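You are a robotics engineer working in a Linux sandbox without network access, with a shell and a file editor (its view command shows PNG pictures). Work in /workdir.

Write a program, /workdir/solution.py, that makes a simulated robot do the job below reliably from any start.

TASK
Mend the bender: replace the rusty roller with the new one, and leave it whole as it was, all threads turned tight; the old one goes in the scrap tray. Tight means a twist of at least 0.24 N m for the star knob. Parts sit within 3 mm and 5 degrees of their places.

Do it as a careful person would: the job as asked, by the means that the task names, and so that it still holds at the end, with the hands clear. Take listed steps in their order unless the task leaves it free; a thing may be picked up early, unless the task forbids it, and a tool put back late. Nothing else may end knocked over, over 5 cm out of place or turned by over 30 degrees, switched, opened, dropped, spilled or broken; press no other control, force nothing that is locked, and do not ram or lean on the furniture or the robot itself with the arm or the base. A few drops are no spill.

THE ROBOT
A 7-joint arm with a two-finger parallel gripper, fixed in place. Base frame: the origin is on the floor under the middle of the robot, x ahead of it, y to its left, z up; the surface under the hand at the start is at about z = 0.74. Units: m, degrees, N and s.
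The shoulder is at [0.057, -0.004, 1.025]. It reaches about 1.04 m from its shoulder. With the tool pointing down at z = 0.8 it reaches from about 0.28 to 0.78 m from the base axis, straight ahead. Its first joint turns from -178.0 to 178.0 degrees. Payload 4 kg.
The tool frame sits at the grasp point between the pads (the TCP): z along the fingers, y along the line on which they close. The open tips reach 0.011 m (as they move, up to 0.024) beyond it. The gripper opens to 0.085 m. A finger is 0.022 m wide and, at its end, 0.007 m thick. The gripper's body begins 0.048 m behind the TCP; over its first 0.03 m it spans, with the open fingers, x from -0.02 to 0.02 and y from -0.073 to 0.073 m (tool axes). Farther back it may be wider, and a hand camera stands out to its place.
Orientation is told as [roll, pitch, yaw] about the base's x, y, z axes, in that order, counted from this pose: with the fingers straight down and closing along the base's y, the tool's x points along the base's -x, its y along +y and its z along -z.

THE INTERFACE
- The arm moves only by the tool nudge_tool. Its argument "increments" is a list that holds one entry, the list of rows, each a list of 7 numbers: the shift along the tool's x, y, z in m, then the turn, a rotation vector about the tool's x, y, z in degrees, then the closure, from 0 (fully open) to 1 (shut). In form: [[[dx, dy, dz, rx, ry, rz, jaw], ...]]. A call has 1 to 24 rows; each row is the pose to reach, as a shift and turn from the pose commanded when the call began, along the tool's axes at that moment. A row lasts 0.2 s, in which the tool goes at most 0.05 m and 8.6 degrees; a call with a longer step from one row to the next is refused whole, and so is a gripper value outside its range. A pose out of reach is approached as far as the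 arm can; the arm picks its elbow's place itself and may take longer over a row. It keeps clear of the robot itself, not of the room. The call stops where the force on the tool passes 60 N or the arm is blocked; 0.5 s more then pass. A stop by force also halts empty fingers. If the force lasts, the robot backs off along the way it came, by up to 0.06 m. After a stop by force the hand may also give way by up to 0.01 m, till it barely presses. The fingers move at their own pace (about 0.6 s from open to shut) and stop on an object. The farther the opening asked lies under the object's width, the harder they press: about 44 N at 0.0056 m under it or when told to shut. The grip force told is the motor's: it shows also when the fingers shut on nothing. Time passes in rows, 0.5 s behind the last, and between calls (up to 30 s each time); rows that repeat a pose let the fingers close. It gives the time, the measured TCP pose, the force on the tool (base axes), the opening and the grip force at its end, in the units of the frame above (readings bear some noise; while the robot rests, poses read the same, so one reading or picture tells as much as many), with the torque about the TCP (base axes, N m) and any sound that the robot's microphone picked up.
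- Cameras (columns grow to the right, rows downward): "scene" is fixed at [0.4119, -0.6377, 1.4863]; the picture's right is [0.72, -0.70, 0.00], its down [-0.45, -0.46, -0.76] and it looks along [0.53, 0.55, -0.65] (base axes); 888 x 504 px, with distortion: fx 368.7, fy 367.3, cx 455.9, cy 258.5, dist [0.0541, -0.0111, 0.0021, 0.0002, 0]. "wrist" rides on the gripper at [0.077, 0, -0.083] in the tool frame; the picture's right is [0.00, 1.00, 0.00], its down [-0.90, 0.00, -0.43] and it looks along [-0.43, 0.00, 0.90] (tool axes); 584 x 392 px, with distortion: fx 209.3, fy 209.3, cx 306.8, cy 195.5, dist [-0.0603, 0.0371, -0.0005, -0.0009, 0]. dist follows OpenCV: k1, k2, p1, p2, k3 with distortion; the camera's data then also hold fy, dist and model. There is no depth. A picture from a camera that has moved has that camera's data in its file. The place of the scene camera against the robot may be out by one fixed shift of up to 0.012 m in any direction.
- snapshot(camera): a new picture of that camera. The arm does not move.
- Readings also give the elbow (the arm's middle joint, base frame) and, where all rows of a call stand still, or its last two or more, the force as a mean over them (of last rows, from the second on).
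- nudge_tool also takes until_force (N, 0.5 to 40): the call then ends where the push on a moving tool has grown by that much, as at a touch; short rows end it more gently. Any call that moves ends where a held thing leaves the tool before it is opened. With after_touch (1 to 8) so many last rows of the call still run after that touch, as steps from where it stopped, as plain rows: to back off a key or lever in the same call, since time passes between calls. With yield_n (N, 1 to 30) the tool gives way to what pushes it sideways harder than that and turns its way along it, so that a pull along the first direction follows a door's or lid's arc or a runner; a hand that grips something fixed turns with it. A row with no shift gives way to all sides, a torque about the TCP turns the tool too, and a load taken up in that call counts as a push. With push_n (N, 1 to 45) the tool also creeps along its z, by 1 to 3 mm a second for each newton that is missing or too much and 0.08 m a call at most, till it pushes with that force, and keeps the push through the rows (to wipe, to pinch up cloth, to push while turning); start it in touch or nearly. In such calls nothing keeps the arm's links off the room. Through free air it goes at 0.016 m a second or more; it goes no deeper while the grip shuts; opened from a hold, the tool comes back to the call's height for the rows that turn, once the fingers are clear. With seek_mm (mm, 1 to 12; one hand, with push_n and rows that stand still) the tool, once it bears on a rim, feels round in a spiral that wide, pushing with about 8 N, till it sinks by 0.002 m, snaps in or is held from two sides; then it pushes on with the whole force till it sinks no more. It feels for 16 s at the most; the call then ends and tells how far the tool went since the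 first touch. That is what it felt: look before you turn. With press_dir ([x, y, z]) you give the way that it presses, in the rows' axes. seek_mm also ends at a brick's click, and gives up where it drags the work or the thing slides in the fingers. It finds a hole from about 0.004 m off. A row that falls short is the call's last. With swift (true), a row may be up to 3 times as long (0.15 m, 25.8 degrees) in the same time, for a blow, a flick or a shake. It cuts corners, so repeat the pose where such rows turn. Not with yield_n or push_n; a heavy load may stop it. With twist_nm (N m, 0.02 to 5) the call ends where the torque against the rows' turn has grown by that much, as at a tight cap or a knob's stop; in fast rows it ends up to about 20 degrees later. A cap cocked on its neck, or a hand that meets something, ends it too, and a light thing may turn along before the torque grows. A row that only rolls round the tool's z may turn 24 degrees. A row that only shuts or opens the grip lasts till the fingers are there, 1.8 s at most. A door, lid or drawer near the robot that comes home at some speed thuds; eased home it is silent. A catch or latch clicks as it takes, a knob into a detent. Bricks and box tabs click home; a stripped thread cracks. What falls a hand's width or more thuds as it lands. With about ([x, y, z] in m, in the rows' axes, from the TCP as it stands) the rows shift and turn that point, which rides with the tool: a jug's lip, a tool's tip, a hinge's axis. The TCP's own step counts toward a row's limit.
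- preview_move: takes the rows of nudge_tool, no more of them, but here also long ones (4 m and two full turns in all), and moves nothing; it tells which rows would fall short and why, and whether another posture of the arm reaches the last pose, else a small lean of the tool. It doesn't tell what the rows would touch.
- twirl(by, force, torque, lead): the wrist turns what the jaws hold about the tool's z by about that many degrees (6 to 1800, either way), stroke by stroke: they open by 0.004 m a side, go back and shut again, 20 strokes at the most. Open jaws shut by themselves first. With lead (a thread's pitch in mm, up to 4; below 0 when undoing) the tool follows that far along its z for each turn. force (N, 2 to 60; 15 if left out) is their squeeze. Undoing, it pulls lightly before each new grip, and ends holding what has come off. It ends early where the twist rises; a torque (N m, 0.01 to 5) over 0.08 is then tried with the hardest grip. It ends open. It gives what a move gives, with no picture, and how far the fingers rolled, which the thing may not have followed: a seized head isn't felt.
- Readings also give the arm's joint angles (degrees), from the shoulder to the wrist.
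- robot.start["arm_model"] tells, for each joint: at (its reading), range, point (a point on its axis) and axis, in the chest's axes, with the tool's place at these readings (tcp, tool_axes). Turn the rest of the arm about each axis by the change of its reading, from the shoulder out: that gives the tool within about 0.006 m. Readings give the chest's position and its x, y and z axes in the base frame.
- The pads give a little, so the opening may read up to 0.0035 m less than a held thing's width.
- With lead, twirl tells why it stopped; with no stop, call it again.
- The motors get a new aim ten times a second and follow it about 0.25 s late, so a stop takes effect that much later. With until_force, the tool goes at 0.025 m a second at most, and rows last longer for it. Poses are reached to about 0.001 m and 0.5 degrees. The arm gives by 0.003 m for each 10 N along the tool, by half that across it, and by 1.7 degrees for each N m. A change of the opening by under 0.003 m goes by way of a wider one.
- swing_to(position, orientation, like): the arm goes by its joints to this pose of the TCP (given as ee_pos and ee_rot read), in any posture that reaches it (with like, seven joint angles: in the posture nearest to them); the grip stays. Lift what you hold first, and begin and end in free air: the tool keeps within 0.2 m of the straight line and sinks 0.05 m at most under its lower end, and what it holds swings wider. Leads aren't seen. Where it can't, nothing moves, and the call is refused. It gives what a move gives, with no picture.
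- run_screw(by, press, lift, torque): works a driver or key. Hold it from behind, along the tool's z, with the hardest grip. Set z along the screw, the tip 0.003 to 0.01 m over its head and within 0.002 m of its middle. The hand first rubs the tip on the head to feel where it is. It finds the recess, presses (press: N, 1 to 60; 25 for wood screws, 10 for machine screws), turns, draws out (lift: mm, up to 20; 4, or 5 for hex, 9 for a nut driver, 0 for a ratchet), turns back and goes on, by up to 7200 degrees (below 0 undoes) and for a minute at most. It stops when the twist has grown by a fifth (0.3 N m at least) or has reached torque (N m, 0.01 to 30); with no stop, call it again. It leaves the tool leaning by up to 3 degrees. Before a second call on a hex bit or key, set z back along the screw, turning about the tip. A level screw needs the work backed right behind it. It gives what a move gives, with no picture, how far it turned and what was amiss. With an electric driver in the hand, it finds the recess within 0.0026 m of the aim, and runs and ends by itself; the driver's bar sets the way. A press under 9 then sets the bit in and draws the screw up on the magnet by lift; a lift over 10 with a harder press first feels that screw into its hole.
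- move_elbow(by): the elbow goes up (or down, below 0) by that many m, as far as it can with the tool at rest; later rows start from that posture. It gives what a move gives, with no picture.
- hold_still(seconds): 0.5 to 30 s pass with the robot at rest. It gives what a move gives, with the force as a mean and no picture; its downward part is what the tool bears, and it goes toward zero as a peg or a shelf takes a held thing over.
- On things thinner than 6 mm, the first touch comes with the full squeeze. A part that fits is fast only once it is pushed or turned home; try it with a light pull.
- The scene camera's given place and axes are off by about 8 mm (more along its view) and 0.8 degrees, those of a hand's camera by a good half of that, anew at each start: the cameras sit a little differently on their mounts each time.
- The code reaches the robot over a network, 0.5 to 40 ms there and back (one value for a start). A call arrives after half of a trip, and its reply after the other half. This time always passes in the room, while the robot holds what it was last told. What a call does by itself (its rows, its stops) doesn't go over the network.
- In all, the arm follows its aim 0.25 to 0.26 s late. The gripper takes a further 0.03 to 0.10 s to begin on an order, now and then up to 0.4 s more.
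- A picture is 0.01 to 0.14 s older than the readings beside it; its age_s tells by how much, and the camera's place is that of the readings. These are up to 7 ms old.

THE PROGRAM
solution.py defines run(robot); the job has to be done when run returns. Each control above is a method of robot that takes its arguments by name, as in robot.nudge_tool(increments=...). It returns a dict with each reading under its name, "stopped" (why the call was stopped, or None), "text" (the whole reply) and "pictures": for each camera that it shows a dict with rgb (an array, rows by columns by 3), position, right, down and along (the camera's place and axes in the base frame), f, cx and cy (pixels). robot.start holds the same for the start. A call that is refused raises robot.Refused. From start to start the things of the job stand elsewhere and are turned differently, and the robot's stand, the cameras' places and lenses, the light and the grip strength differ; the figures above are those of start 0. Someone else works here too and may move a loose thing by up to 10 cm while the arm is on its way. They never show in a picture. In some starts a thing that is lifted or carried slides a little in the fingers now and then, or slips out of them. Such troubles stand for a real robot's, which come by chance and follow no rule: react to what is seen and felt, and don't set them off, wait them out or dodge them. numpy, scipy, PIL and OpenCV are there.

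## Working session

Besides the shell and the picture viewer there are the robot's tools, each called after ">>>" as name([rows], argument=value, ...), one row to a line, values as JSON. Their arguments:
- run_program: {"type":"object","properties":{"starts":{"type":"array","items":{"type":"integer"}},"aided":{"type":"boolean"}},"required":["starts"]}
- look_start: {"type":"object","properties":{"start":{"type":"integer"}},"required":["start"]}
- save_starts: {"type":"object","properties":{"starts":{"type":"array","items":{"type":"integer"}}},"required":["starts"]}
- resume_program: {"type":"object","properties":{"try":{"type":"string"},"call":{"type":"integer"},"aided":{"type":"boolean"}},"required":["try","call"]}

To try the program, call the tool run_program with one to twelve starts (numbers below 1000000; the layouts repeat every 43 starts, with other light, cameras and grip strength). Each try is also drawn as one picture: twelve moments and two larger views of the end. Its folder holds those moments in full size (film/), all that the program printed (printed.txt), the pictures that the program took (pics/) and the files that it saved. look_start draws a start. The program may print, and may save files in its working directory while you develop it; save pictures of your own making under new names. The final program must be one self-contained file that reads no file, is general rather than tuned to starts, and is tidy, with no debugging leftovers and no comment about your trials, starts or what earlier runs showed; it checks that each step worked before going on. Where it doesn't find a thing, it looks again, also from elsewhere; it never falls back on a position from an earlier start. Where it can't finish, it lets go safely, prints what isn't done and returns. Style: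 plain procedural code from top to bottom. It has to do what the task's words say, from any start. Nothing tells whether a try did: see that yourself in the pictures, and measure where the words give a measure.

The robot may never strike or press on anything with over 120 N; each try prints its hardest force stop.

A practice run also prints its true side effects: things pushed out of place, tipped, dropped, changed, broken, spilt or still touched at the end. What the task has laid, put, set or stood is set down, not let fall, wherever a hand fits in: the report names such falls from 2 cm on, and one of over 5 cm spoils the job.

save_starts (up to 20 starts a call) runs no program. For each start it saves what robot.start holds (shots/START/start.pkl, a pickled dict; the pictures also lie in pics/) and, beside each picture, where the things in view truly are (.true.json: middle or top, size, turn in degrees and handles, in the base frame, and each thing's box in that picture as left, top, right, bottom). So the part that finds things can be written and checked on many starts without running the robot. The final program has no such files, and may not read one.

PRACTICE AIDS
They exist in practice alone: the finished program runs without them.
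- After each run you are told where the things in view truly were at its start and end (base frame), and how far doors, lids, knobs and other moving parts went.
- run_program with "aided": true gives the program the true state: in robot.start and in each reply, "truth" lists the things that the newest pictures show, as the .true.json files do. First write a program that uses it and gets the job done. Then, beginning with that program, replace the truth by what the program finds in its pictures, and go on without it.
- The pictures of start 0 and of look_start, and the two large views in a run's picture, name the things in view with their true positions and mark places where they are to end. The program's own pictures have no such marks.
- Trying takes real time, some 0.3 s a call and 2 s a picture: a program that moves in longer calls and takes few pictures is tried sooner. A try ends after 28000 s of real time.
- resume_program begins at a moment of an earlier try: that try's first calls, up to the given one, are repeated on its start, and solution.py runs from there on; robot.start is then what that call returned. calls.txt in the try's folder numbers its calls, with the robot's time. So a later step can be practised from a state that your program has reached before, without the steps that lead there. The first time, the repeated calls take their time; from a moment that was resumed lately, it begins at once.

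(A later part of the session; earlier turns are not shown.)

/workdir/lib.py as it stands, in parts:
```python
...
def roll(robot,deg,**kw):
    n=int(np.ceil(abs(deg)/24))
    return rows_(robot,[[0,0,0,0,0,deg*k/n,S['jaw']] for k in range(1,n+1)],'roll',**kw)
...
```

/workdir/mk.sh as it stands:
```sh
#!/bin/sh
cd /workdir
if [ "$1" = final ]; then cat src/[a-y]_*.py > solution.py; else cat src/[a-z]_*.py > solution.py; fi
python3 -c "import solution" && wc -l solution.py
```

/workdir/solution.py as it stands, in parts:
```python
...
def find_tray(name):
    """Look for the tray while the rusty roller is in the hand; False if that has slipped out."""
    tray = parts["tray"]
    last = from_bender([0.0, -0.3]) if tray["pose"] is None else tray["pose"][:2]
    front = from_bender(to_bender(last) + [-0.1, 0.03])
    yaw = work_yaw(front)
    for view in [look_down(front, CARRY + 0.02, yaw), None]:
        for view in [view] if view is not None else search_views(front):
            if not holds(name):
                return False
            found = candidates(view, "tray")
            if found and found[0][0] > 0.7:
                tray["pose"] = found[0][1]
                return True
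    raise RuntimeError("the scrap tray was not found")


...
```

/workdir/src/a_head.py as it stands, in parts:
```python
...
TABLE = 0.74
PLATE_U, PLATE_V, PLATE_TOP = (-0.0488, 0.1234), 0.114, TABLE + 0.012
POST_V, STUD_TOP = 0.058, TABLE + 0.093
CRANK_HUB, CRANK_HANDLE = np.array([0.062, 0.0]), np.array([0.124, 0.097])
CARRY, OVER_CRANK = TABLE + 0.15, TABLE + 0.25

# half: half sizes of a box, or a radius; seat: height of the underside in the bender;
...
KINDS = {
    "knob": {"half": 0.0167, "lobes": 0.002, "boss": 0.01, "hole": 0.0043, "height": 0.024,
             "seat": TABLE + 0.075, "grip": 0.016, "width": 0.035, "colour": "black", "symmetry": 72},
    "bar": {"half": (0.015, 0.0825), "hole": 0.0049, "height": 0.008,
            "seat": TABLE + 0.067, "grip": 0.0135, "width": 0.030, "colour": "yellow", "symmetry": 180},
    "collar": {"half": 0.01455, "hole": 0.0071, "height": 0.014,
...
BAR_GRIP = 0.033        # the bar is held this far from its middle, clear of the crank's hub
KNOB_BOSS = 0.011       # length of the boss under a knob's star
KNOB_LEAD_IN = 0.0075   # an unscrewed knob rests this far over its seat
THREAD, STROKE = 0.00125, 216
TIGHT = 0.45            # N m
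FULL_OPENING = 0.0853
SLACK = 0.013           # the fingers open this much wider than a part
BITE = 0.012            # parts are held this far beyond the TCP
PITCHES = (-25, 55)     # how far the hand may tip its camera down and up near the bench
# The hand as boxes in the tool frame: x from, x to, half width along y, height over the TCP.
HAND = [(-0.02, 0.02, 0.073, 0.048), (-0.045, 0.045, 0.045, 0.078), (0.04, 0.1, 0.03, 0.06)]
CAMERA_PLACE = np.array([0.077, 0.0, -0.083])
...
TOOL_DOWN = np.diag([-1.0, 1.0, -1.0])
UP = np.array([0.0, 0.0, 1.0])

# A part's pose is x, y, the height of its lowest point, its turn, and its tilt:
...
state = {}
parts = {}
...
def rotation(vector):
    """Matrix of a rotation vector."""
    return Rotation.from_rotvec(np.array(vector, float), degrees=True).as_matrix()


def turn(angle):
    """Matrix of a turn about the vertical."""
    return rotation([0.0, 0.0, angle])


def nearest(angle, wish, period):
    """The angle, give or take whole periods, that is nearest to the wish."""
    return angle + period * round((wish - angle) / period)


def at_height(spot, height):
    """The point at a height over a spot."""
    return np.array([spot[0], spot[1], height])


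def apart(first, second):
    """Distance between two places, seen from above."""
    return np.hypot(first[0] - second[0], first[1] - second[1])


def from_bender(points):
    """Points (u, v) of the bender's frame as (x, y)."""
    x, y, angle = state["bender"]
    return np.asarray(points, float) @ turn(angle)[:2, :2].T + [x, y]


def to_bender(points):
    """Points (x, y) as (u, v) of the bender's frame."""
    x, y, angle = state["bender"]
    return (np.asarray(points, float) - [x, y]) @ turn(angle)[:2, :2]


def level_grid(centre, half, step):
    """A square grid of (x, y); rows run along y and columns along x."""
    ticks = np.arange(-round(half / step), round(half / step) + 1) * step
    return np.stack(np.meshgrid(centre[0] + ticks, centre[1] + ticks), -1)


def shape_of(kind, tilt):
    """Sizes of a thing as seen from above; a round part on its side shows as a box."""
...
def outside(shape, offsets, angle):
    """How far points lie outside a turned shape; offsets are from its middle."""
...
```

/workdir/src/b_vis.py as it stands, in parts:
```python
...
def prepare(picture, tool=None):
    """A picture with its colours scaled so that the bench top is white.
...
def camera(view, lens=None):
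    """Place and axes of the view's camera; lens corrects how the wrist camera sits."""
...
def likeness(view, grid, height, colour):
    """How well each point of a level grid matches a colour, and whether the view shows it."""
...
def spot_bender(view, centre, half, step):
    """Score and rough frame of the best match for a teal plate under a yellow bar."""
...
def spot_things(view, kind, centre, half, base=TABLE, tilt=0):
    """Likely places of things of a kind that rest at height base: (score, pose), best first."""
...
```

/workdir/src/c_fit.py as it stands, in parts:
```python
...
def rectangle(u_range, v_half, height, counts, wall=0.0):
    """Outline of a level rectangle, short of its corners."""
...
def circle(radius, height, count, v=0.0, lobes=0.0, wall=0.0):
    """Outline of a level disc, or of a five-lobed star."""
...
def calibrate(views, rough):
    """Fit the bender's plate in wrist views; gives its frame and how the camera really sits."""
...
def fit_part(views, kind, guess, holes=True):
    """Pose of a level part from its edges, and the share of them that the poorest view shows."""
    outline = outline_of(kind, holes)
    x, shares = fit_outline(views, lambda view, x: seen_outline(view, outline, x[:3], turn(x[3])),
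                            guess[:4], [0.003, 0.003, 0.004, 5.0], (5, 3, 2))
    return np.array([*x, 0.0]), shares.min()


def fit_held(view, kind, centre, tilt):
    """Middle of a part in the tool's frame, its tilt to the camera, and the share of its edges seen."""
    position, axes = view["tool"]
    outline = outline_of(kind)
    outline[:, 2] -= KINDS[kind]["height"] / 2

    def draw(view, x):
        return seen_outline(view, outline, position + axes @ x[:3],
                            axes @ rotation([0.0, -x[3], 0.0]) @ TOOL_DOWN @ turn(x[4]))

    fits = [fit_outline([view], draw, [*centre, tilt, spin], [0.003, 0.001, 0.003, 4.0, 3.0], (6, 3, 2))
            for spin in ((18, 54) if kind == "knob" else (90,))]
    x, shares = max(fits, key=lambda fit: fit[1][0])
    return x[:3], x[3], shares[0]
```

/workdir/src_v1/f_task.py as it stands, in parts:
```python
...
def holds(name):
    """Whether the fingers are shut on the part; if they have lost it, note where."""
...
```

```bash
cd /workdir && python3 - <<'E'
import re
s=open('src/c_fit.py').read()
s=s[:s.index('\n\ndef fit_held')].rstrip('\n')+'\n'
open('src/c_fit.py','w').write(s)
E
cat > src/d_move.py <<'E'


# ---------------------------------------------------------------- reach and room

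def tool_axes(yaw, lean):
    """Axes of the tool when it is turned by yaw and then leaned by a rotation vector."""
    return rotation(lean) @ turn(yaw) @ TOOL_DOWN


def pitched(yaw, pitch):
    """The lean that tips the camera's side of the hand up by a pitch."""
    return pitch * turn(yaw)[:, 1]


def middle_yaw(point):
    """The yaw at which the last joint is in the middle of its range: the camera is outermost."""
    x, y = point[:2] - state["shoulder"][:2]
    return np.degrees(np.arctan2(y, x)) - 180.0


def work_yaw(point, offset=-90.0):
    """A yaw against the bender, as far as the last joint allows; at -90 the fingers close across the bar."""
    middle = middle_yaw(point)
    return float(np.clip(nearest(state["bender"][2] + offset, middle, 360), middle - ROLL, middle + ROLL))


def in_reach(point, lean):
    """Whether the arm can bring the leaning tool to a point."""
    wrist = point + state["hand length"] * rotation(lean) @ UP
    return np.linalg.norm(wrist - state["shoulder"]) < 0.955 * state["arm length"]


def lean_to_reach(point):
    """The least lean outwards that brings a point in reach, or None."""
    leans = (pitched(middle_yaw(point), pitch) for pitch in range(41))
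    return next((lean for lean in leans if in_reach(point, lean)), None)


def column(centre, radius, top):
    """Points (x, y, top) around a round obstacle."""
    return circle(radius, top, 16)[:, :3] + at_height(centre, 0.0)


def crank():
    """Points (x, y, top) on the bender's crank and the roller under it."""
    hub, handle = from_bender([CRANK_HUB, CRANK_HANDLE])
    return np.vstack([column(hub, 0.028, TABLE + 0.055), column(handle, 0.014, TABLE + 0.195)]
                     + [column(spot, 0.014, TABLE + 0.122) for spot in np.linspace(hub, handle, 8)])


def obstacles(name, pose=None):
    """Points (x, y, top) on the bender and the loose things, but not on a part or its posts in a pose."""
    plate = rectangle(PLATE_U, PLATE_V, PLATE_TOP + 0.002, (30, 24))
    points = [crank(), np.column_stack([from_bender(plate[:, :2]), plate[:, 2]])]
    for post in from_bender([(0.0, -POST_V), (0.0, POST_V)]):
        if pose is None or outside(KINDS[parts[name]["kind"]], post - pose[:2], pose[3]) > 0:
            points += [column(post, 0.026, TABLE + 0.055), column(post, 0.018, TABLE + 0.1)]
    for other, part in parts.items():
        if other != name and part["pose"] is not None and not part["mounted"]:
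            shape, place = KINDS[part["kind"]], part["pose"]
            grid = level_grid(place, 0.1, 0.004)
            edge = grid[np.abs(outside(shape, grid - place[:2], place[3])) < 0.002]
            points.append(np.column_stack([edge, np.full(len(edge), place[2] + shape["height"])]))
    return np.vstack(points)


def clearance(points, position, axes, opening):
    """Least distance between obstacles and the hand with what it holds."""
    boxes = HAND + [(-0.011, 0.011, opening / 2 + 0.009, -0.024), (-0.018, 0.018, opening / 2 + 0.028, 0.018)]
    if state["held"]:
        shape, (ahead, _, beyond) = state["held"]["shape"], state["held"]["centre"]
        length = np.max(shape["half"])
        boxes.append((ahead - length, ahead + length, opening / 2, -beyond - shape["height"] / 2))
    x, y, z = ((points - position) @ axes).T
    gaps = [[np.maximum(near - x, x - far), np.abs(y) - half, height + z] for near, far, half, height in boxes]
    return np.linalg.norm(np.maximum(gaps, 0.0), axis=1).min()


def safe_height(spot, yaw, lean):
    """Height of the TCP at which the hand clears the bender at a spot."""
    room = clearance(crank(), at_height(spot, CARRY), tool_axes(yaw, lean), state["reading"]["width"])
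    return CARRY if room > 0.015 else OVER_CRANK


# ---------------------------------------------------------------- moving the arm

def tool_pose():
    """Measured place and axes of the tool."""
    reading = state["reading"]
    turned = Rotation.from_euler("xyz", reading["ee_rot"], degrees=True).as_matrix()
    return np.array(reading["ee_pos"], float), turned @ TOOL_DOWN


def between(first, second):
    """Rotation vector that takes the first axes to the second, along the first."""
    return Rotation.from_matrix(first.T @ second).as_rotvec(degrees=True)


def attitude():
    """Commanded yaw and lean; the yaw counts whole turns as the last joint does."""
    position, axes = state["aim"]
    lean = np.cross(-UP, axes[:, 2])
    size = np.linalg.norm(lean)
    lean = lean * np.degrees(np.arcsin(size)) / max(size, 1e-9)
    level = rotation(-lean) @ axes @ TOOL_DOWN
    yaw = np.degrees(np.arctan2(level[1, 0], level[0, 0]))
    return nearest(yaw, middle_yaw(position) + state["reading"]["joint angles"][6], 360), lean


def nudge(rows, **options):
    """Run rows (shift, turn, closure) and keep track of the commanded pose; True if not stopped."""
    rows = np.array(rows, float)
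    position, axes = state["aim"]
    state["reading"] = state["robot"].nudge_tool(increments=[rows.tolist()], **options)
    state["jaw"] = rows[-1, 6]
    stopped, shift = state["reading"]["stopped"], axes @ rows[-1, :3]
    if not stopped and "push_n" not in options:
        state["aim"] = (position + shift, axes @ rotation(rows[-1, 3:6]))
    elif "until_force" in options and shift.any():
        done = (tool_pose()[0] - position) @ shift / (shift @ shift)
        state["aim"] = (position + done * shift, axes @ rotation(done * rows[-1, 3:6]))
    else:
        state["aim"] = tool_pose()
    return not stopped


def jaw_around(width):
    """The closure at which the fingers pass easily around a width."""
    return max(0.0, 1.0 - (width + SLACK) / FULL_OPENING)


def set_jaw(jaw, rest=0):
    """Open or shut the fingers where the hand is."""
    nudge([[0.0] * 6 + [jaw]] * (1 + rest))


def glide(point, yaw, lean, step, rest=0, **options):
    """Go in a straight line, by steps of a length; True if nothing stopped the hand."""
    while True:
        (position, axes), (yaw_now, lean_now) = state["aim"], attitude()
        way, by_yaw, by_lean = point - position, yaw - yaw_now, lean - lean_now
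        count = int(max(np.linalg.norm(way) / step, (abs(by_yaw) + np.linalg.norm(by_lean)) / 8)) + 1
        rows = [[*axes.T @ way * f, *between(axes, tool_axes(yaw_now + f * by_yaw, lean_now + f * by_lean)),
                 state["jaw"]] for f in np.arange(1, min(count, 20) + 1) / count]
        if count <= 20:
            return nudge(rows + rows[-1:] * rest, **options)
        if not nudge(rows, **options):
            return False


def feel(height, force=4.0, step=0.005):
    """Go straight down or up with care; True if the hand got there without meeting that force."""
    return glide(at_height(state["aim"][0], height), *attitude(), step, until_force=force)


def move(point, yaw, lean, rest=3):
    """Go through free air; True if the hand arrived."""
    for attempt in range(4):
        if not glide(point, yaw, lean, 0.03 if state["held"] else 0.04, rest):
            break
        (position, axes), (aimed, aimed_axes) = tool_pose(), state["aim"]
        error = between(aimed_axes, axes)
        if np.linalg.norm(position - aimed) < (0.003 if rest else 0.008) and np.abs(error).max() < 2.0:
            if rest:
                state["aim"] = (aimed + 0.4 * (position - aimed), aimed_axes @ rotation(0.4 * error))
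            return True
        if attempt:
            state["reading"] = state["robot"].move_elbow(by=0.3)
        state["aim"], rest = tool_pose(), max(rest, 2)
    return False


def travel(point, yaw, lean):
    """Go up, across and down to a point; True if the hand arrived."""
    start, end = (state["aim"][0], *attitude()), (point, yaw, lean)
    height = max(safe_height(*pose) for pose in zip(*map(np.linspace, start, end)))
    for spot, stop_yaw, stop_lean in (start, end):
        stop = at_height(spot, height)
        if not in_reach(stop, stop_lean) and lean_to_reach(stop) is not None:
            stop_lean = lean_to_reach(stop)
        if spot[2] < height - 0.004 and not move(stop, stop_yaw, stop_lean, rest=0):
            return False
    return move(point, yaw, lean)


def relax():
    """Give way till the hand no longer presses on what it holds or touches."""
    for _ in range(4):
        set_jaw(state["jaw"], rest=2)
        force = np.array(state["reading"].get("mean force", state["reading"]["force"]))
        if np.abs(force).max() < 2.5:
            break
        nudge([[*state["aim"][1].T @ (force * GIVE), 0.0, 0.0, 0.0, state["jaw"]]])
    state["aim"] = tool_pose()


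def snapshot():
    """A view from the wrist camera."""
    set_jaw(state["jaw"])
    return prepare(state["robot"].snapshot(camera="wrist")["pictures"]["wrist"], tool_pose())


def look_down(spot, height=CARRY, yaw=None):
    """A view from the wrist camera, as nearly over a spot as the arm gets it with the TCP at a height."""
    if yaw is None:
        yaw = work_yaw(spot) if in_reach(at_height(spot, height), LEVEL) else middle_yaw(spot)
    lean = LEVEL
    for _ in range(4):
        point = at_height(spot - (tool_axes(yaw, lean) @ CAMERA_PLACE)[:2], height)
        point[2] = max(height, safe_height(point, yaw, lean))
        while lean_to_reach(point) is None:
            point[:2] += 0.05 * (state["shoulder"] - point)[:2]
        lean = lean_to_reach(point)
    travel(point, yaw, lean)
    return snapshot()
E
cat > src/e_find.py <<'E'


# ---------------------------------------------------------------- finding things

def begin(robot):
    """Take the arm's measures, and bring its elbow up and its wrist to the middle of its range."""
    model = robot.start["arm_model"]
    joints = np.array(model["point"])
    parts.clear()
    state.update({"robot": robot, "reading": robot.start, "jaw": 0.0, "held": None, "lens": np.zeros(6),
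                  "shoulder": robot.start["chest position"] + joints[1] @ robot.start["chest axes"],
                  "arm length": np.linalg.norm(np.diff(joints[[1, 3, 5]], axis=0), axis=1).sum(),
                  "hand length": np.linalg.norm(joints[5] - model["tcp"])})
    state["aim"] = tool_pose()
    point = at_height(state["aim"][0], HIGH)
    yaw = middle_yaw(point)
    move(point, *attitude(), rest=0)
    state["reading"] = robot.swing_to(position=point.tolist(), orientation=[0.0, 0.0, nearest(yaw, 0, 360)],
                                      like=[yaw + 180.0, 15.0, 0.0, 75.0, 0.0, 90.0, 0.0])
    state["aim"] = tool_pose()


def wide_views():
    """Views of the room from the scene camera and from the wrist, at one lookout after another."""
    for heading in (None, 0, -50, 50, -100, 100):
        if heading is not None:
            point = turn(heading) @ [0.5, 0.0, HIGH]
            move(point, middle_yaw(point), LEVEL)
        yield prepare(state["robot"].snapshot(camera="scene")["pictures"]["scene"])
        yield snapshot()


def survey_bender():
    """Measure the bender and the wrist camera from several sides; gives the views, or None."""
    views = []
    for u, v, height, offset in LOOKOUTS:
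        spot = from_bender([u, v])
        views.append(look_down(spot, TABLE + height, work_yaw(spot, offset)))
        if len(views) == 1:
            score, state["bender"] = spot_bender(views[0], spot, 0.3, 0.004)
            if score < 0.25:
                return None
    frame, lens, shares = calibrate(views, state["bender"])
    if np.median(shares) < 0.55 or shares.min() < 0.3:
        return None
    state["bender"], state["lens"] = frame, lens
    return views


def find_bender():
    """Look around till the bender is found and measured; gives the views of it."""
    for view in wide_views():
        score, state["bender"] = spot_bender(view, (0.0, 0.0), 0.95, 0.006)
        views = survey_bender() if score > 0.2 else None
        if views:
            return views
        move(at_height(state["aim"][0], HIGH), *attitude(), rest=0)
    raise RuntimeError("the bender was not found")


def seat_of(name):
    """Pose of a part in its place in the bender."""
    part = parts[name]
    return np.array([*from_bender([0.0, part["post"]]), KINDS[part["kind"]]["seat"], state["bender"][2], 0.0])


def take_stock(views):
    """List the parts: which post the rusty roller is on, and where the loose things seem to be."""
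    rust = [sum(likeness(view, level_grid(post, 0.03, 0.002), TABLE + 0.04, "rust")[0].sum() for view in views)
            for post in from_bender([(0.0, -POST_V), (0.0, POST_V)])]
    if max(rust) < 2 * min(rust) + 20:
        raise RuntimeError("it is not clear which roller is the rusty one")
    post = POST_V if rust[1] > rust[0] else -POST_V
    for name, kind, v in (("first knob", "knob", post), ("second knob", "knob", -post), ("bar", "bar", 0.0),
                          ("collar", "collar", post), ("rusty roller", "rusty", post)):
        parts[name] = {"kind": kind, "post": v, "mounted": True}
        parts[name]["pose"] = seat_of(name)
    for name, kind in (("tray", "tray"), ("new roller", "roller")):
        parts[name] = {"kind": kind, "post": post, "mounted": False, "pose": None}
        found = [each for view in views[:4] for each in candidates(view, name, view["tool"][0], 0.45)]
        score, pose = max(found, key=lambda each: each[0], default=(0.0, None))
        parts[name]["pose"] = pose if score > 0.7 else None
    for name in ("first knob", "second knob"):
        inspect_post(name)


def in_tray(spot, margin):
    """Whether a spot lies this far inside the tray."""
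    tray = parts["tray"]["pose"]
    return tray is not None and outside(KINDS["tray"], spot[:2] - tray[:2], tray[3]) < -margin


def ground(spot):
    """Height of what a loose part would lie on there."""
    u, v = to_bender(spot[:2])
    if PLATE_U[0] < u < PLATE_U[1] and abs(v) < PLATE_V:
        return PLATE_TOP
    return TABLE + 0.004 if in_tray(spot, 0.0) else TABLE


def taken(name, pose):
    """Whether what was spotted there belongs to the bender, or is another part of the same kind."""
    kind = parts[name]["kind"]
    posts = [] if kind == "bar" else from_bender([(0.0, -POST_V), (0.0, POST_V), CRANK_HUB])
    twins = [part["pose"] for other, part in parts.items() if other != name and part["kind"] == kind]
    return any(apart(pose, post) < 0.03 for post in posts) or any(apart(pose, twin) < 0.02 for twin in twins)


def on_bench(view, kind, pose):
    """Whether the bench's wood shows round most of a spotted thing."""
    grid = level_grid(pose, np.linalg.norm(KINDS[kind]["half"]) + 0.05, 0.004)
    ring = np.abs(outside(KINDS[kind], grid - pose[:2], pose[3]) - 0.03) < 0.01
    other, shown = likeness(view, grid, TABLE, "any")
    return (shown - other)[ring].mean() > 0.6


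def candidates(view, name, centre, half, base=TABLE, tilt=0):
    """Spots in reach where a view may show a loose part: (score, pose), best first."""
    kind = parts[name]["kind"]
    return [(score, pose) for score, pose in spot_things(view, kind, centre, half, base, tilt)
            if lean_to_reach(at_height(pose, CARRY)) is not None and not taken(name, pose)
            and (near_bender(pose) or ground(pose) > TABLE or on_bench(view, kind, pose))]


def near_bender(spot):
    """Whether a spot is on the bender's plate or close to it."""
    u, v = to_bender(spot[:2])
    return PLATE_U[0] - 0.04 < u < PLATE_U[1] + 0.04 and abs(v) < PLATE_V + 0.04


def search_views(spot):
    """Wide views of the bench: first around a spot, then farther and farther from it."""
    spots = from_bender([(-0.1, v) for v in (-0.45, -0.2, 0.05, 0.3, 0.55)] + [(0.1, 0.3), (0.05, 0.05)])
    for each in [beside(spot, 0.0, 0.05)] + sorted(spots, key=lambda other: apart(other, spot)):
        yield look_down(each, OVER_CRANK + 0.02)


def examine(name, guess):
    """Look straight down on where a loose part is thought to be; its pose and the view, or None."""
    kind, view = parts[name]["kind"], look_down(guess[:2])
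    found = [each for tilt in ((0,) if kind == "bar" else (0, 90))
             for each in candidates(view, name, guess, 0.06, ground(guess), tilt)]
    found.sort(key=lambda each: -each[0])
    for _, pose in found:
        pose[2] = ground(pose)
        fitted, share = fit_part([view], kind, pose) if not pose[4] else (pose, 0.0)
        if share > 0.55:
            return fitted, view
    return (found[0][1], view) if found and found[0][0] > 0.65 else None


def locate(name):
    """Find a loose part, where it was last or else anywhere on the bench; gives the view from over it."""
    part, tried = parts[name], []
    last = part["pose"]
    found = None if last is None else examine(name, last)
    views = search_views(from_bender([-0.1, 0.1]) if last is None else last)
    while not found:
        view = next(views, None)
        if view is None:
            raise RuntimeError(f"the {name} was not found")
        for score, guess in candidates(view, name, view["tool"][0], 0.45):
            if not found and all(apart(guess, other) > 0.02 for other in tried):
                tried.append(guess)
                found = examine(name, guess)
    part["pose"], view = found
    return view


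def inspect_post(name):
    """Look whether a part is up on the bender at its post, and note its pose; True if it is home."""
    part, seat = parts[name], seat_of(name)
    kind, part["mounted"] = part["kind"], False
    for offset, way in ((-90.0, 1.0), (-180.0, -1.0)):
        views = [look_down(beside(seat, 0.0, way * v), yaw=work_yaw(seat, offset)) for v in (0.06, -0.01)]
        found = [each for rise in (0.0, 0.008, 0.02) for each in spot_things(views[1], kind, seat, 0.04, seat[2] + rise)]
        if not found:
            continue
        score, rough = max(found, key=lambda each: each[0])
        pose, share = fit_part(views, kind, rough, holes=False)
        if share > 0.45 or score > 0.55:
            pose = pose if share > 0.45 else rough
            home = apart(pose, seat) < 0.003 and pose[2] < seat[2] + 0.0045
            pose[:2] = seat[:2] if apart(pose, seat) < 0.002 else pose[:2]
            pose[2] = seat[2] if home else max(pose[2], seat[2])
            part["pose"], part["mounted"] = pose, True
            return home
    return False
E
```

```text
(no output)
```

```bash
cd /workdir && python3 - <<'E'
s=open('src/a_head.py').read()
s=s.replace("CARRY, OVER_CRANK = TABLE + 0.15, TABLE + 0.25\n",
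"""CARRY, OVER_CRANK, HIGH = TABLE + 0.15, TABLE + 0.25, TABLE + 0.38   # heights of the TCP
# Where the bender is measured from: u, v, height over the bench, yaw against the bender.
LOOKOUTS = [(-0.04, 0.0, 0.33, -270), (0.04, 0.05, 0.25, -270), (0.05, 0.14, 0.29, -180), (0.05, -0.12, 0.29, -180),
            (0.04, 0.04, 0.25, -90), (-0.09, 0.04, 0.25, -90), (-0.01, 0.0, 0.17, -90)]
""")
s=s.replace("# The hand as boxes","""ROLL = 155              # how far the last joint is taken from the middle of its range
GIVE = np.array([0.00015, 0.00015, 0.0003])   # the arm's give, in m for each N
# The hand as boxes""")
s=s.replace("UP = np.array([0.0, 0.0, 1.0])\n","UP, LEVEL = np.array([0.0, 0.0, 1.0]), np.zeros(3)\n")
s=s.replace('''def level_grid(''','''def beside(spot, u, v):
    """The spot that lies this far from another, along the bender's axes."""
    return from_bender(to_bender(spot[:2]) + [u, v])


def level_grid(''')
open('src/a_head.py','w').write(s)
s=open('src/e_find.py').read()
s=s.replace("(near_bender(pose) or ground(pose) > TABLE or on_bench(view, kind, pose))","(on_plate(pose, 0.04) or in_tray(pose, 0.0) or on_bench(view, kind, pose))")
a=s.index('def near_bender'); b=s.index('def search_views'); s=s[:a]+s[b:]
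a=s.index('def ground'); b=s.index('def taken')
s=s[:a]+'''def on_plate(spot, margin):
    """Whether a spot lies on the bender's plate or within a margin round it."""
    u, v = to_bender(spot[:2])
    return PLATE_U[0] - margin < u < PLATE_U[1] + margin and abs(v) < PLATE_V + margin


def ground(spot):
    """Height of what a loose part would lie on there."""
    return PLATE_TOP if on_plate(spot, 0.0) else TABLE + 0.004 * in_tray(spot, 0.0)


'''+s[b:]
s=s.replace("found[0][0] > 0.65","found[0][0] > 0.7")
open('src/e_find.py','w').write(s)
E
cat > src/f_task.py <<'E'


# ---------------------------------------------------------------- taking hold and letting go

def plan_grip(name, pose, wish=None):
    """Place of the TCP, yaw and lean to hold a part in a pose, in reach and clear of other things.

    A part that does not stand upright is taken with the camera tipped down towards its top,
    so that tipping the camera up rights it.
    """
    kind, middle = parts[name]["kind"], middle_yaw(pose)
    shape, points = shape_of(kind, pose[4]), obstacles(name, pose)
    wish = work_yaw(pose) if wish is None else wish
    first, period = {"knob": (pose[3], 36), "bar": (pose[3] - 90, 180)}.get(kind, (wish, 10))
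    if pose[4] == 90:
        first, period = pose[3] - 180, shape["symmetry"]
    plans = []
    for exact in np.arange(middle - 180 + (first - middle + 180) % period, middle + 180, period):
        yaw = np.clip(exact, middle - ROLL, middle + ROLL)
        spot = pose[:2] + (kind == "bar") * BAR_GRIP * turn(yaw)[:2, 0]
        for pitch in range(PITCHES[0], 41, 1 if pose[4] == 0 else 5):
            lean, slant = pitched(yaw, pitch), np.radians(abs(pitch))
            axes = tool_axes(yaw, lean)
            bite = max(shape["grip"], 0.001 + 0.012 * np.cos(slant) + 0.011 * np.sin(slant))
            point = at_height(spot, pose[2] + bite) - BITE * axes[:, 2]
            if in_reach(at_height(point, max(CARRY, point[2] + 0.08)), lean):
                tight = max(0.005 - clearance(points, point, axes, shape["width"] + SLACK), 0.0) / 0.005
                missed = sum(abs(yaw - other) < 25 for other in parts[name].get("missed", ()))
                cost = (300 * tight + 60 * missed + 5 * abs(yaw - exact) + abs(yaw - wish) / 30
                        + 2 * abs(pitch - PITCHES[0] * (pose[4] > 0)))
                plans.append((cost, point, yaw, lean))
    if not plans:
        raise RuntimeError(f"the {name} is out of reach")
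    return min(plans, key=lambda plan: plan[0])[1:]


def held_centre():
    """Where the middle of the held part is."""
    position, axes = tool_pose()
    return position + axes @ state["held"]["centre"]


def holds(name):
    """Whether the fingers are shut on a part; if they have lost it, note where."""
    if state["reading"]["stopped"]:
        set_jaw(1.0, rest=1)
    if abs(state["reading"]["width"] - KINDS[parts[name]["kind"]]["width"]) < 0.0045:
        return True
    if state["held"]:
        parts[name]["pose"][:2] = held_centre()[:2]
        state["held"] = None
    return False


def close_on(name):
    """Shut the fingers on a part, and note how it sits in them; True if they have it."""
    set_jaw(1.0)
    if not holds(name):
        return False
    kind, pose = parts[name]["kind"], parts[name]["pose"]
    position, axes = tool_pose()
    centre = pose[:3] + UP * shape_of(kind, pose[4])["height"] / 2
    state["held"] = {"shape": KINDS[kind], "centre": axes.T @ (centre - position) * [1.0, 0.0, 1.0],
                     "tilt": pose[4] + np.degrees(np.arcsin(axes[2, 0]))}
    return True


def grasp(name, point, yaw):
    """Come down around a part and shut the fingers; a yaw that fails is avoided from then on."""
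    if feel(point[2]) and close_on(name):
        return True
    parts[name].setdefault("missed", []).append(yaw)
    return False


def let_go():
    """Open the fingers a little and rise clear."""
    set_jaw(min(state["jaw"], jaw_around(state["reading"]["width"])))
    state["held"] = None
    for _ in range(3):
        if state["aim"][0][2] > CARRY - 0.002 or glide(at_height(state["aim"][0], CARRY), *attitude(), 0.015):
            break


def put_down():
    """Lower whatever is between the shut fingers till it touches, and let go."""
    if state["jaw"] == 1.0 and state["reading"]["width"] > 0.004:
        feel(TABLE + 0.01)
    let_go()


def pick_loose(name):
    """Find a loose part, look at it again from close by, and shut the fingers on it."""
    part = parts[name]
    above = locate(name)
    point, yaw, lean = plan_grip(name, part["pose"])
    if not (travel(at_height(point, CARRY), yaw, lean) and feel(point[2] + 0.065)):
        return False
    view, kind, pose = snapshot(), part["kind"], part["pose"]
    fitted, share = fit_part([above, view], kind, pose) if not pose[4] else (pose, 0.0)
    if share > 0.5:
        rise = fitted[2] - ground(fitted)
        fitted[4] = 180 * (kind == "knob" and rise < -KNOB_BOSS / 2)
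        fitted[2] -= rise * (rise < 0.004)
        part["pose"] = fitted
    elif not spot_things(view, kind, pose, 0.006, pose[2], pose[4]):
        return False
    point, yaw, lean = plan_grip(name, part["pose"], yaw)
    return move(point + 0.065 * UP, yaw, lean, rest=2) and grasp(name, point, yaw)


def take_hold(name):
    """Get a part into the fingers, free to be lifted; True if it is."""
    part = parts[name]
    state["jaw"] = jaw_around(KINDS[part["kind"]]["width"])
    if not part["mounted"]:
        return pick_loose(name)
    if part["kind"] == "knob" and apart(part["pose"], seat_of(name)) < 0.002:
        return unscrew(name)
    point, yaw, lean = plan_grip(name, part["pose"])
    return travel(at_height(point, CARRY), yaw, lean) and grasp(name, point, yaw)


def lift(name):
    """Lift the held part, with care where a stud runs through it; True if it came along."""
    if parts[name]["mounted"]:
        underside = held_centre()[2] - state["held"]["shape"]["height"] / 2
        clear = state["aim"][0][2] + STUD_TOP + 0.012 - underside
        for _ in range(3):
            if feel(clear, force=15.0) or not holds(name):
                break
            relax()
        else:
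            return False
        parts[name]["mounted"] = False
    return holds(name) and carry(name, state["aim"][0], *attitude())


def carry(name, spot, yaw, lean):
    """Take the hand to the height of carrying over a spot; True if the part came there with it."""
    arrived = travel(at_height(spot, CARRY), yaw, lean)
    return holds(name) and arrived


def upright_lean(yaw):
    """The lean at which the held part is as nearly upright as the hand can bring it."""
    return pitched(yaw, np.clip(state["held"]["tilt"], *PITCHES))


def resting_point(place, yaw, lean):
    """Where the TCP is when the held part rests on a place."""
    held, axes = state["held"], tool_axes(yaw, lean)
    up = axes @ rotation([0.0, -held["tilt"], 0.0]) @ -UP
    height = held["shape"]["height"] * abs(up[2]) + held["shape"]["width"] * np.hypot(up[0], up[1])
    return place[:3] + UP * height / 2 - axes @ held["centre"]


# ---------------------------------------------------------------- on the bench and in the tray

def set_down(name, spot, yaw, lean):
    """Carry the held part over a spot, lower it till it stands and let go; True if it does so."""
    point = resting_point(at_height(spot, ground(spot)), yaw, lean)
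    if not carry(name, point, yaw, lean):
        return False
    touched = not (feel(point[2] + 0.012) and feel(point[2] - 0.02, force=3.0, step=0.002))
    if holds(name) and touched and tool_pose()[0][2] < point[2] + 0.016:
        parts[name]["pose"] = np.array([*held_centre()[:2], ground(spot), yaw + 90.0, 0.0])
        let_go()
        return True
    if state["held"]:
        carry(name, point, yaw, lean)
    return False


def free_spot(name, blocked):
    """The spot in front of the bender, with room around it, that is nearest to the part's post."""
    part = parts[name]
    wish = {"knob": (-0.12, 2.6 * part["post"]), "bar": (-0.13, 0.0)}.get(part["kind"], (-0.2, part["post"]))
    spots = np.array([(u, v) for u in np.arange(-0.21, -0.105, 0.01) for v in np.arange(-0.3, 0.31, 0.01)])
    points = to_bender(np.vstack([obstacles(name)[:, :2], *blocked]))
    room = outside(KINDS[part["kind"]], points[None] - spots[:, None], 0.0).min(1)
    needed = 0.045 + 0.001 * np.linalg.norm(upright_lean(0.0))
    cost = np.linalg.norm(spots - wish, axis=1) + 20 * np.maximum(needed - room, 0.0)
    return from_bender(spots[cost.argmin()])


def park(name):
    """Stand the held part on a spot of the bench that is seen to be free; True if it stands there."""
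    shape, blocked = KINDS[parts[name]["kind"]], []
    for _ in range(5):
        spot = free_spot(name, blocked)
        yaw = work_yaw(spot)
        view = look_down(beside(spot, 0.1, 0.02), yaw=yaw)
        if not holds(name):
            return False
        grid = level_grid(spot, 0.14, 0.003)
        things = cv2.erode(likeness(view, grid, TABLE + 0.005, "any")[0], np.ones((3, 3))) > 0.7
        things &= to_bender(grid)[..., 0] < to_bender(spot)[0] + 0.05
        blocked.append(grid[things])
        if not (things & (outside(shape, grid - spot, state["bender"][2]) < 0.025)).any():
            done = set_down(name, spot, yaw, upright_lean(yaw))
            if not state["held"]:
                return done
            blocked.append(spot[None])
    raise RuntimeError(f"there is no free place to put the {name} down")


def find_tray(name):
    """Look for the tray with a part in the hand; False if that has slipped out meanwhile."""
    tray = parts["tray"]
    front = from_bender([-0.1, -0.27]) if tray["pose"] is None else beside(tray["pose"], -0.1, 0.03)
    view, views = look_down(front, CARRY + 0.02, work_yaw(front)), search_views(front)
    while view is not None:
        if not holds(name):
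            return False
        found = candidates(view, "tray", view["tool"][0], 0.45)
        if found and found[0][0] > 0.7:
            tray["pose"] = found[0][1]
            return True
        view = next(views, None)
    raise RuntimeError("the scrap tray was not found")


def scrapped(name):
    """Look whether a part lies in the tray."""
    tray, part = parts["tray"], parts[name]
    view = look_down(tray["pose"][:2], CARRY + 0.05)
    trays = spot_things(view, "tray", tray["pose"], 0.15)
    if trays:
        tray["pose"] = trays[0][1]
    found = spot_things(view, part["kind"], tray["pose"], 0.1, ground(tray["pose"]))
    if found:
        part["pose"] = found[0][1]
    return bool(trays and found) and in_tray(part["pose"], 0.015)


def scrap(name):
    """Stand the held part in the scrap tray; True if it is then seen there."""
    if not find_tray(name):
        return False
    spot = parts["tray"]["pose"][:2]
    return set_down(name, spot, work_yaw(spot), lean_to_reach(at_height(spot, CARRY))) and scrapped(name)


# ---------------------------------------------------------------- on the posts

def slide_on(name):
    """Lower the held part over its post, feeling for it where it catches; True if it is down and let go."""
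    part, seat = parts[name], seat_of(name)
    seat[2] += KNOB_LEAD_IN * (part["kind"] == "knob")
    yaw = plan_grip(name, seat)[1]
    lean = upright_lean(yaw)
    point = resting_point(seat, yaw, lean)
    if not carry(name, point, yaw, lean):
        return False
    move(point + UP * (STUD_TOP + 0.012 - seat[2]), yaw, lean)
    for _ in range(7):
        before = tool_pose()[0][2]
        if holds(name):
            feel(point[2] - 0.004, force=5.0, step=0.003)
        if not holds(name):
            return False
        part["mounted"] = True
        if tool_pose()[0][2] < point[2] + 0.004:
            relax()
            let_go()
            part["pose"] = np.array([*seat[:3], yaw + 90.0 * (part["kind"] == "bar"), 0.0])
            return True
        if tool_pose()[0][2] > before - 0.002:
            nudge([[0.0] * 6 + [1.0]] * 3, push_n=9.0, seek_mm=4.0)
            relax()
    if not lift(name):
        put_down()
    return False


def mount(name):
    """Put the held part in its place in the bender; True if it is then seen there."""
    return slide_on(name) and inspect_post(name)


def rolls(by, step, jaw, sink=0.0):
    """Rows that roll the tool, clockwise from above where by is over 0."""
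    return [[0.0, 0.0, sink, 0.0, 0.0, np.sign(by) * angle, jaw] for angle in range(step, abs(by) + 1, step)]


def straddle(name, roll):
    """Bring the open fingers down around a knob on its stud, with the last joint near a roll."""
    pose = parts[name]["pose"]
    state["jaw"] = jaw_around(KINDS["knob"]["width"])
    yaw = nearest(pose[3], middle_yaw(pose) + roll, 36)
    return travel(at_height(seat_of(name), CARRY), yaw, LEVEL) and feel(pose[2] + KINDS["knob"]["grip"] + BITE)


def unscrew(name):
    """Turn a knob off its stud, stroke by stroke; True if a light pull then shows it free in the hand."""
    if not straddle(name, -STROKE / 2):
        return False
    wide, rise, pull = state["jaw"], THREAD * STROKE / 360, 0.005
    for _ in range(20):
        if not close_on(name):
            return False
        nudge(rolls(-STROKE, 24, 1.0))
        nudge([[0.0, 0.0, -rise, 0.0, 0.0, 0.0, 1.0]])
        height = tool_pose()[0][2]
        nudge([[0.0, 0.0, -pull, 0.0, 0.0, 0.0, 1.0]] * 3)
        if not holds(name):
            return False
        if tool_pose()[0][2] > height + 0.003 and state["reading"]["force"][2] > -3.0:
            return True
        state["held"] = None
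        parts[name]["pose"][2] = height - KINDS["knob"]["grip"] - BITE
        sink = max(state["aim"][0][2] - height, pull)
        nudge([[0.0, 0.0, sink, 0.0, 0.0, 0.0, jaw] for jaw in (1.0, wide)] + rolls(STROKE, 24, wide, sink))
    return False


def screw_down(name):
    """Turn a knob that rests on its stud till the twist rises, and let go; True if it did rise."""
    if not straddle(name, STROKE / 2):
        return False
    wide, lowest = state["jaw"], KINDS["knob"]["seat"] + KINDS["knob"]["grip"] + BITE - 0.0005
    for _ in range(18):
        set_jaw(1.0)
        if not holds(name):
            return False
        sink = np.clip(state["aim"][0][2] - lowest, 0.0, THREAD * STROKE / 360)
        nudge([[0.0, 0.0, sink, 0.0, 0.0, 0.0, 1.0]])
        if not nudge(rolls(STROKE, 18, 1.0), twist_nm=0.15):
            let_go()
            return True
        nudge([[0.0] * 6 + [wide]] + rolls(-STROKE, 24, wide))
    return False


def tighten(name):
    """Turn a knob on by small steps till it takes the twist that makes it tight; True if it does."""
    for _ in range(4):
        if not straddle(name, 30.0):
            return False
        free = state["reading"]["torque"][2]
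        set_jaw(1.0)
        for _ in range(30):
            twist = state["reading"]["torque"][2] - free
            if twist > TIGHT or not holds(name):
                break
            nudge([[0.0] * 5 + [float(np.clip(10 * (TIGHT - twist), 1.0, 3.0)), 1.0]] * 2)
        tight = twist > TIGHT and holds(name)
        let_go()
        if tight:
            return True
        inspect_post(name)
    return False


def fasten(name):
    """Put the held knob on its stud and screw it down; once it is seen to be home, turn it tight."""
    return slide_on(name) and screw_down(name) and inspect_post(name) and tighten(name)


# ---------------------------------------------------------------- the job

def bring(name, deliver):
    """Take a part up and deliver it; whenever it slips or does not go, find it and begin again."""
    part = parts[name]
    for _ in range(10):
        if take_hold(name) and lift(name):
            part["missed"] = []
            upright = abs(state["held"]["tilt"]) < (8 if deliver in (mount, fasten) else 45)
            if (upright or deliver is park) and deliver(name):
                return
            if state["held"]:
                park(name)
        put_down()
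        if part["mounted"] or apart(part["pose"], seat_of(name)) < 0.05:
            inspect_post(name)
    raise RuntimeError(f"the {name} could not be brought to its place")


def withdraw():
    """Let go safely, and take the hand up and away from the bender."""
    put_down()
    state["jaw"] = 0.0
    if parts:
        travel(at_height(from_bender([-0.15, 0.0]), OVER_CRANK), attitude()[0], LEVEL)


def run(robot):
    """Take the bender apart as far as its rusty roller, and build it up again with the new one."""
    steps = [("take off", "first knob", park), ("take off", "second knob", park), ("take off", "bar", park),
             ("take off", "collar", park), ("scrap", "rusty roller", scrap), ("put on", "new roller", mount),
             ("put on", "collar", mount), ("put on", "bar", mount), ("screw on", "first knob", fasten),
             ("screw on", "second knob", fasten)]
    try:
        begin(robot)
        take_stock(find_bender())
        while steps:
            bring(*steps[0][1:])
            steps.pop(0)
        if not scrapped("rusty roller"):
            steps.append(("scrap", "rusty roller", scrap))
            bring("rusty roller", scrap)
        print("The bender is mended, and the rusty roller is in the scrap tray.")
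    except (RuntimeError, robot.Refused) as trouble:
        print(f"Stopped: {trouble}.")
        print("Not done:", "; ".join(f"{verb} the {name}" for verb, name, _ in steps))
    withdraw()
E
cat > src/z_dev.py <<'E'


# ======== development wrapper
import pickle, sys, traceback, time
DEV = {"depth": 0, "n": 0, "t": 0.0, "calls": 0, "truth": [], "elbow": 9.0, "fmax": 0.0}
def log(*a):
    with open("log.txt", "a") as f:
        print(f"{DEV['t']:.0f}", " " * DEV["depth"], *a, file=f)
def short(x):
    if isinstance(x, np.ndarray): return str(np.round(x, 4).tolist()) if x.size < 10 else "arr"
    if isinstance(x, dict): return "view" if "image" in x else "dict"
    if isinstance(x, (list, tuple)): return "[" + ",".join(short(y) for y in x[:6]) + "]"
    if isinstance(x, float): return f"{x:.4g}"
    return getattr(x, "__name__", str(x))
def traced(fn, quiet):
    def inner(*a, **k):
        if not quiet: log(">", fn.__name__, *[short(x) for x in a])
        DEV["depth"] += 1
        try: r = fn(*a, **k)
        finally: DEV["depth"] -= 1
        if quiet < 2 or not r: log("<", fn.__name__, *([short(x) for x in a if isinstance(x, str)]), "=", short(r))
        return r
    inner.__name__ = fn.__name__
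    return inner
for _n in ("survey_bender take_stock examine locate pick_loose take_hold inspect_post bring set_down park find_tray scrap scrapped slide_on "
           "unscrew screw_down tighten fasten lift relax mount straddle").split():
    globals()[_n] = traced(globals()[_n], 0)
for _n in "spot_bender calibrate candidates spot_things fit_part plan_grip free_spot close_on".split():
    globals()[_n] = traced(globals()[_n], 1)
for _n in "move travel".split():
    globals()[_n] = traced(globals()[_n], 2)
TN = {'knob': 'star knob', 'bar': 'bridge bar', 'collar': 'brass collar', 'roller': 'roller', 'rusty': 'rusty roller'}
class Spy:
    def __init__(self, robot):
        self.robot, self.start, self.Refused = robot, robot.start, robot.Refused
    def __getattr__(self, name):
        def call(**k):
            r = getattr(self.robot, name)(**k)
            DEV["calls"] += 1
            if name == "snapshot":
                DEV["n"] += 1; DEV["truth"] = r.get("truth")
                f, who = sys._getframe(1), []
                while f:
                    if f.f_code.co_name not in ("inner", "snapshot", "look_down", "run", "<listcomp>", "bring") and f.f_code.co_name in globals(): who.append(f.f_code.co_name)
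                    f = f.f_back
                tag = f"p{DEV['n']:03d}_{who[0] if who else ''}"
                pic = dict(r["pictures"][k["camera"]]); rgb = pic.pop("rgb")
                cv2.imwrite(tag + ".png", rgb[..., ::-1])
                rd = state["reading"]
                pickle.dump(dict(pic=pic, ee_pos=rd["ee_pos"], ee_rot=rd["ee_rot"], width=rd["width"], truth=r.get("truth"), camera=k["camera"],
                                 state={q: state.get(q) for q in ("lens", "bender", "held", "shoulder", "arm length", "hand length")}, parts=parts, who=who), open(tag + ".pkl", "wb"))
                log("PIC", tag, [(t["name"], t["centre"], t.get("yaw"), t.get("tilt")) for t in r.get("truth") or [] if "centre" in t and (t.get("tilt") or
                    state.get("held") and np.linalg.norm(np.array(t["centre"]) - rd["ee_pos"]) < 0.045) and "leaf" not in t["name"]] or "")
                if state.get("held") and r.get("truth"):
                    p, ax = tool_pose(); exp = held_centre()
                    t = min([t for t in r["truth"] if "centre" in t], key=lambda t: np.linalg.norm(t["centre"] - exp))
                    log("INHAND", t["name"], "off", np.round(1000 * ax.T @ (t["centre"] - exp), 1), "tilt", t.get("tilt"), "w", rd["width"])
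            elif "ee_pos" in r:
                DEV["t"] = r["time_s"]; DEV["elbow"] = min(DEV["elbow"], r["elbow"][2]); DEV["fmax"] = max(DEV["fmax"], np.linalg.norm(r["force"]))
                known = {"joints allow a turn about the tool's z of", "stopped", "text", "time_s", "ee_pos", "ee_rot", "force", "mean force", "torque", "width",
                         "grasp_force", "joint angles", "elbow", "chest position", "chest axes", "truth", "pictures", "arm_model"}
                ex = {q: v for q, v in r.items() if q not in known and not q.startswith("stopped")}
                opt = {q: v for q, v in k.items() if q != "increments"}
                log(f".{DEV['calls']}", len(k["increments"][0]) if "increments" in k else name, opt or "", r["ee_pos"], r["ee_rot"], "F", r.get("mean force", r["force"]),
                    "Tz", r["torque"][2], "w", r["width"], "j", [round(x) for x in r["joint angles"]][2::4],
                    (r["stopped"] or "").replace("the force on the tool changed by as much as was asked; the commanded pose now lies on the row's line", "TOUCH")[:150], ex or "")
            return r
        return call
def breakaway(name):
    inspect_post(name); straddle(name, -30.0)
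    free = state["reading"]["torque"][2]; set_jaw(1.0); tw = []
    for _ in range(14):
        nudge([[0.0] * 5 + [-1.0, 1.0]] * 2); tw.append(round(free - state["reading"]["torque"][2], 2))
    let_go(); log("BREAK", name, tw); print("breakaway", name, max(tw))
real_run = run
AFTER = []
def run(robot):
    try:
        real_run(Spy(robot))
        log("END elbow", DEV["elbow"], "fmax", round(DEV["fmax"], 1))
        for f in AFTER: f()
    except Exception:
        log(traceback.format_exc()); print(traceback.format_exc()[-600:])
E
cat > summ.py <<'E'
import sys,re,glob
for r in sorted(glob.glob(f'runs/{sys.argv[1]}_start*'),key=lambda s:int(s.split('start')[1])):
    L=open(r+'/log.txt').read().split('\n'); out=[]
    for l in L:
        m=re.search(r'INHAND (.*) off \[(.*)\] tilt (\S+) w (\S+)',l)
        if m:
            o=[float(x) for x in m[2].split()]
            if max(map(abs,o))>2.4: out.append(f"{l.split()[0]} {m[1]} {o} t{m[3]}")
        elif re.search(r'= False|= None$',l) and not re.search(r'< (relax|bring|take_stock)',l): out.append(re.sub(r'\s+',' ',l).replace(' = False',' F').replace('< ','').replace(' = None',' N'))
        elif 'seek_mm' in l: out.append(l.split()[0]+' seek')
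        elif 'move_elbow' in l: out.append(l.split()[0]+' elbow')
        elif 'search_views' in l: out.append(l.split()[0]+' search')
        elif 'Error' in l or ' END ' in l or ' DROP ' in l or ' BREAK ' in l: out.append(re.sub(r'\s+',' ',l))
    print(r[5:],'|',' ; '.join(out)[:int(sys.argv[2]) if len(sys.argv)>2 else 900])
E
./mk.sh && echo 'AFTER += [lambda: breakaway("first knob"), lambda: breakaway("second knob")]' >> solution.py; python3 -m pyflakes src/../solution.py 2>/dev/null | head
```

```text
1262 solution.py
```

```bash
cd /workdir && cat > ed.py <<'E'
def sub(f,a,b,n=1):
    s=open(f).read()
    assert s.count(a)==n,(f,a,s.count(a))
    open(f,'w').write(s.replace(a,b))
E
python3 - <<'E'
from ed import sub
f='src/f_task.py'
sub(f,"range(PITCHES[0], 41, 1 if pose[4] == 0 else 5)","range(PITCHES[0], 41, 5)")
sub(f,'''            upright = abs(state["held"]["tilt"]) < (8 if deliver in (mount, fasten) else 45)
            if (upright or deliver is park) and deliver(name):''','''            if (deliver is park or abs(state["held"]["tilt"]) < 8) and deliver(name):''')
sub(f,'''        travel(at_height(from_bender([-0.15, 0.0]), OVER_CRANK), attitude()[0], LEVEL)''','''        spot = from_bender([-0.15, 0.0])
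        travel(at_height(spot, OVER_CRANK), work_yaw(spot), LEVEL)''')
f='src/e_find.py'
sub(f,'''            home = apart(pose, seat) < 0.003 and pose[2] < seat[2] + 0.0045
            pose[:2] = seat[:2] if apart(pose, seat) < 0.002 else pose[:2]
''','''            centred = apart(pose, seat) < 0.0035
            home = centred and pose[2] < seat[2] + 0.0045
            pose[:2] = seat[:2] if centred else pose[:2]
''')
E
./mk.sh && echo 'AFTER += [lambda: breakaway("first knob"), lambda: breakaway("second knob")]' >> solution.py
```

```text
1263 solution.py
```

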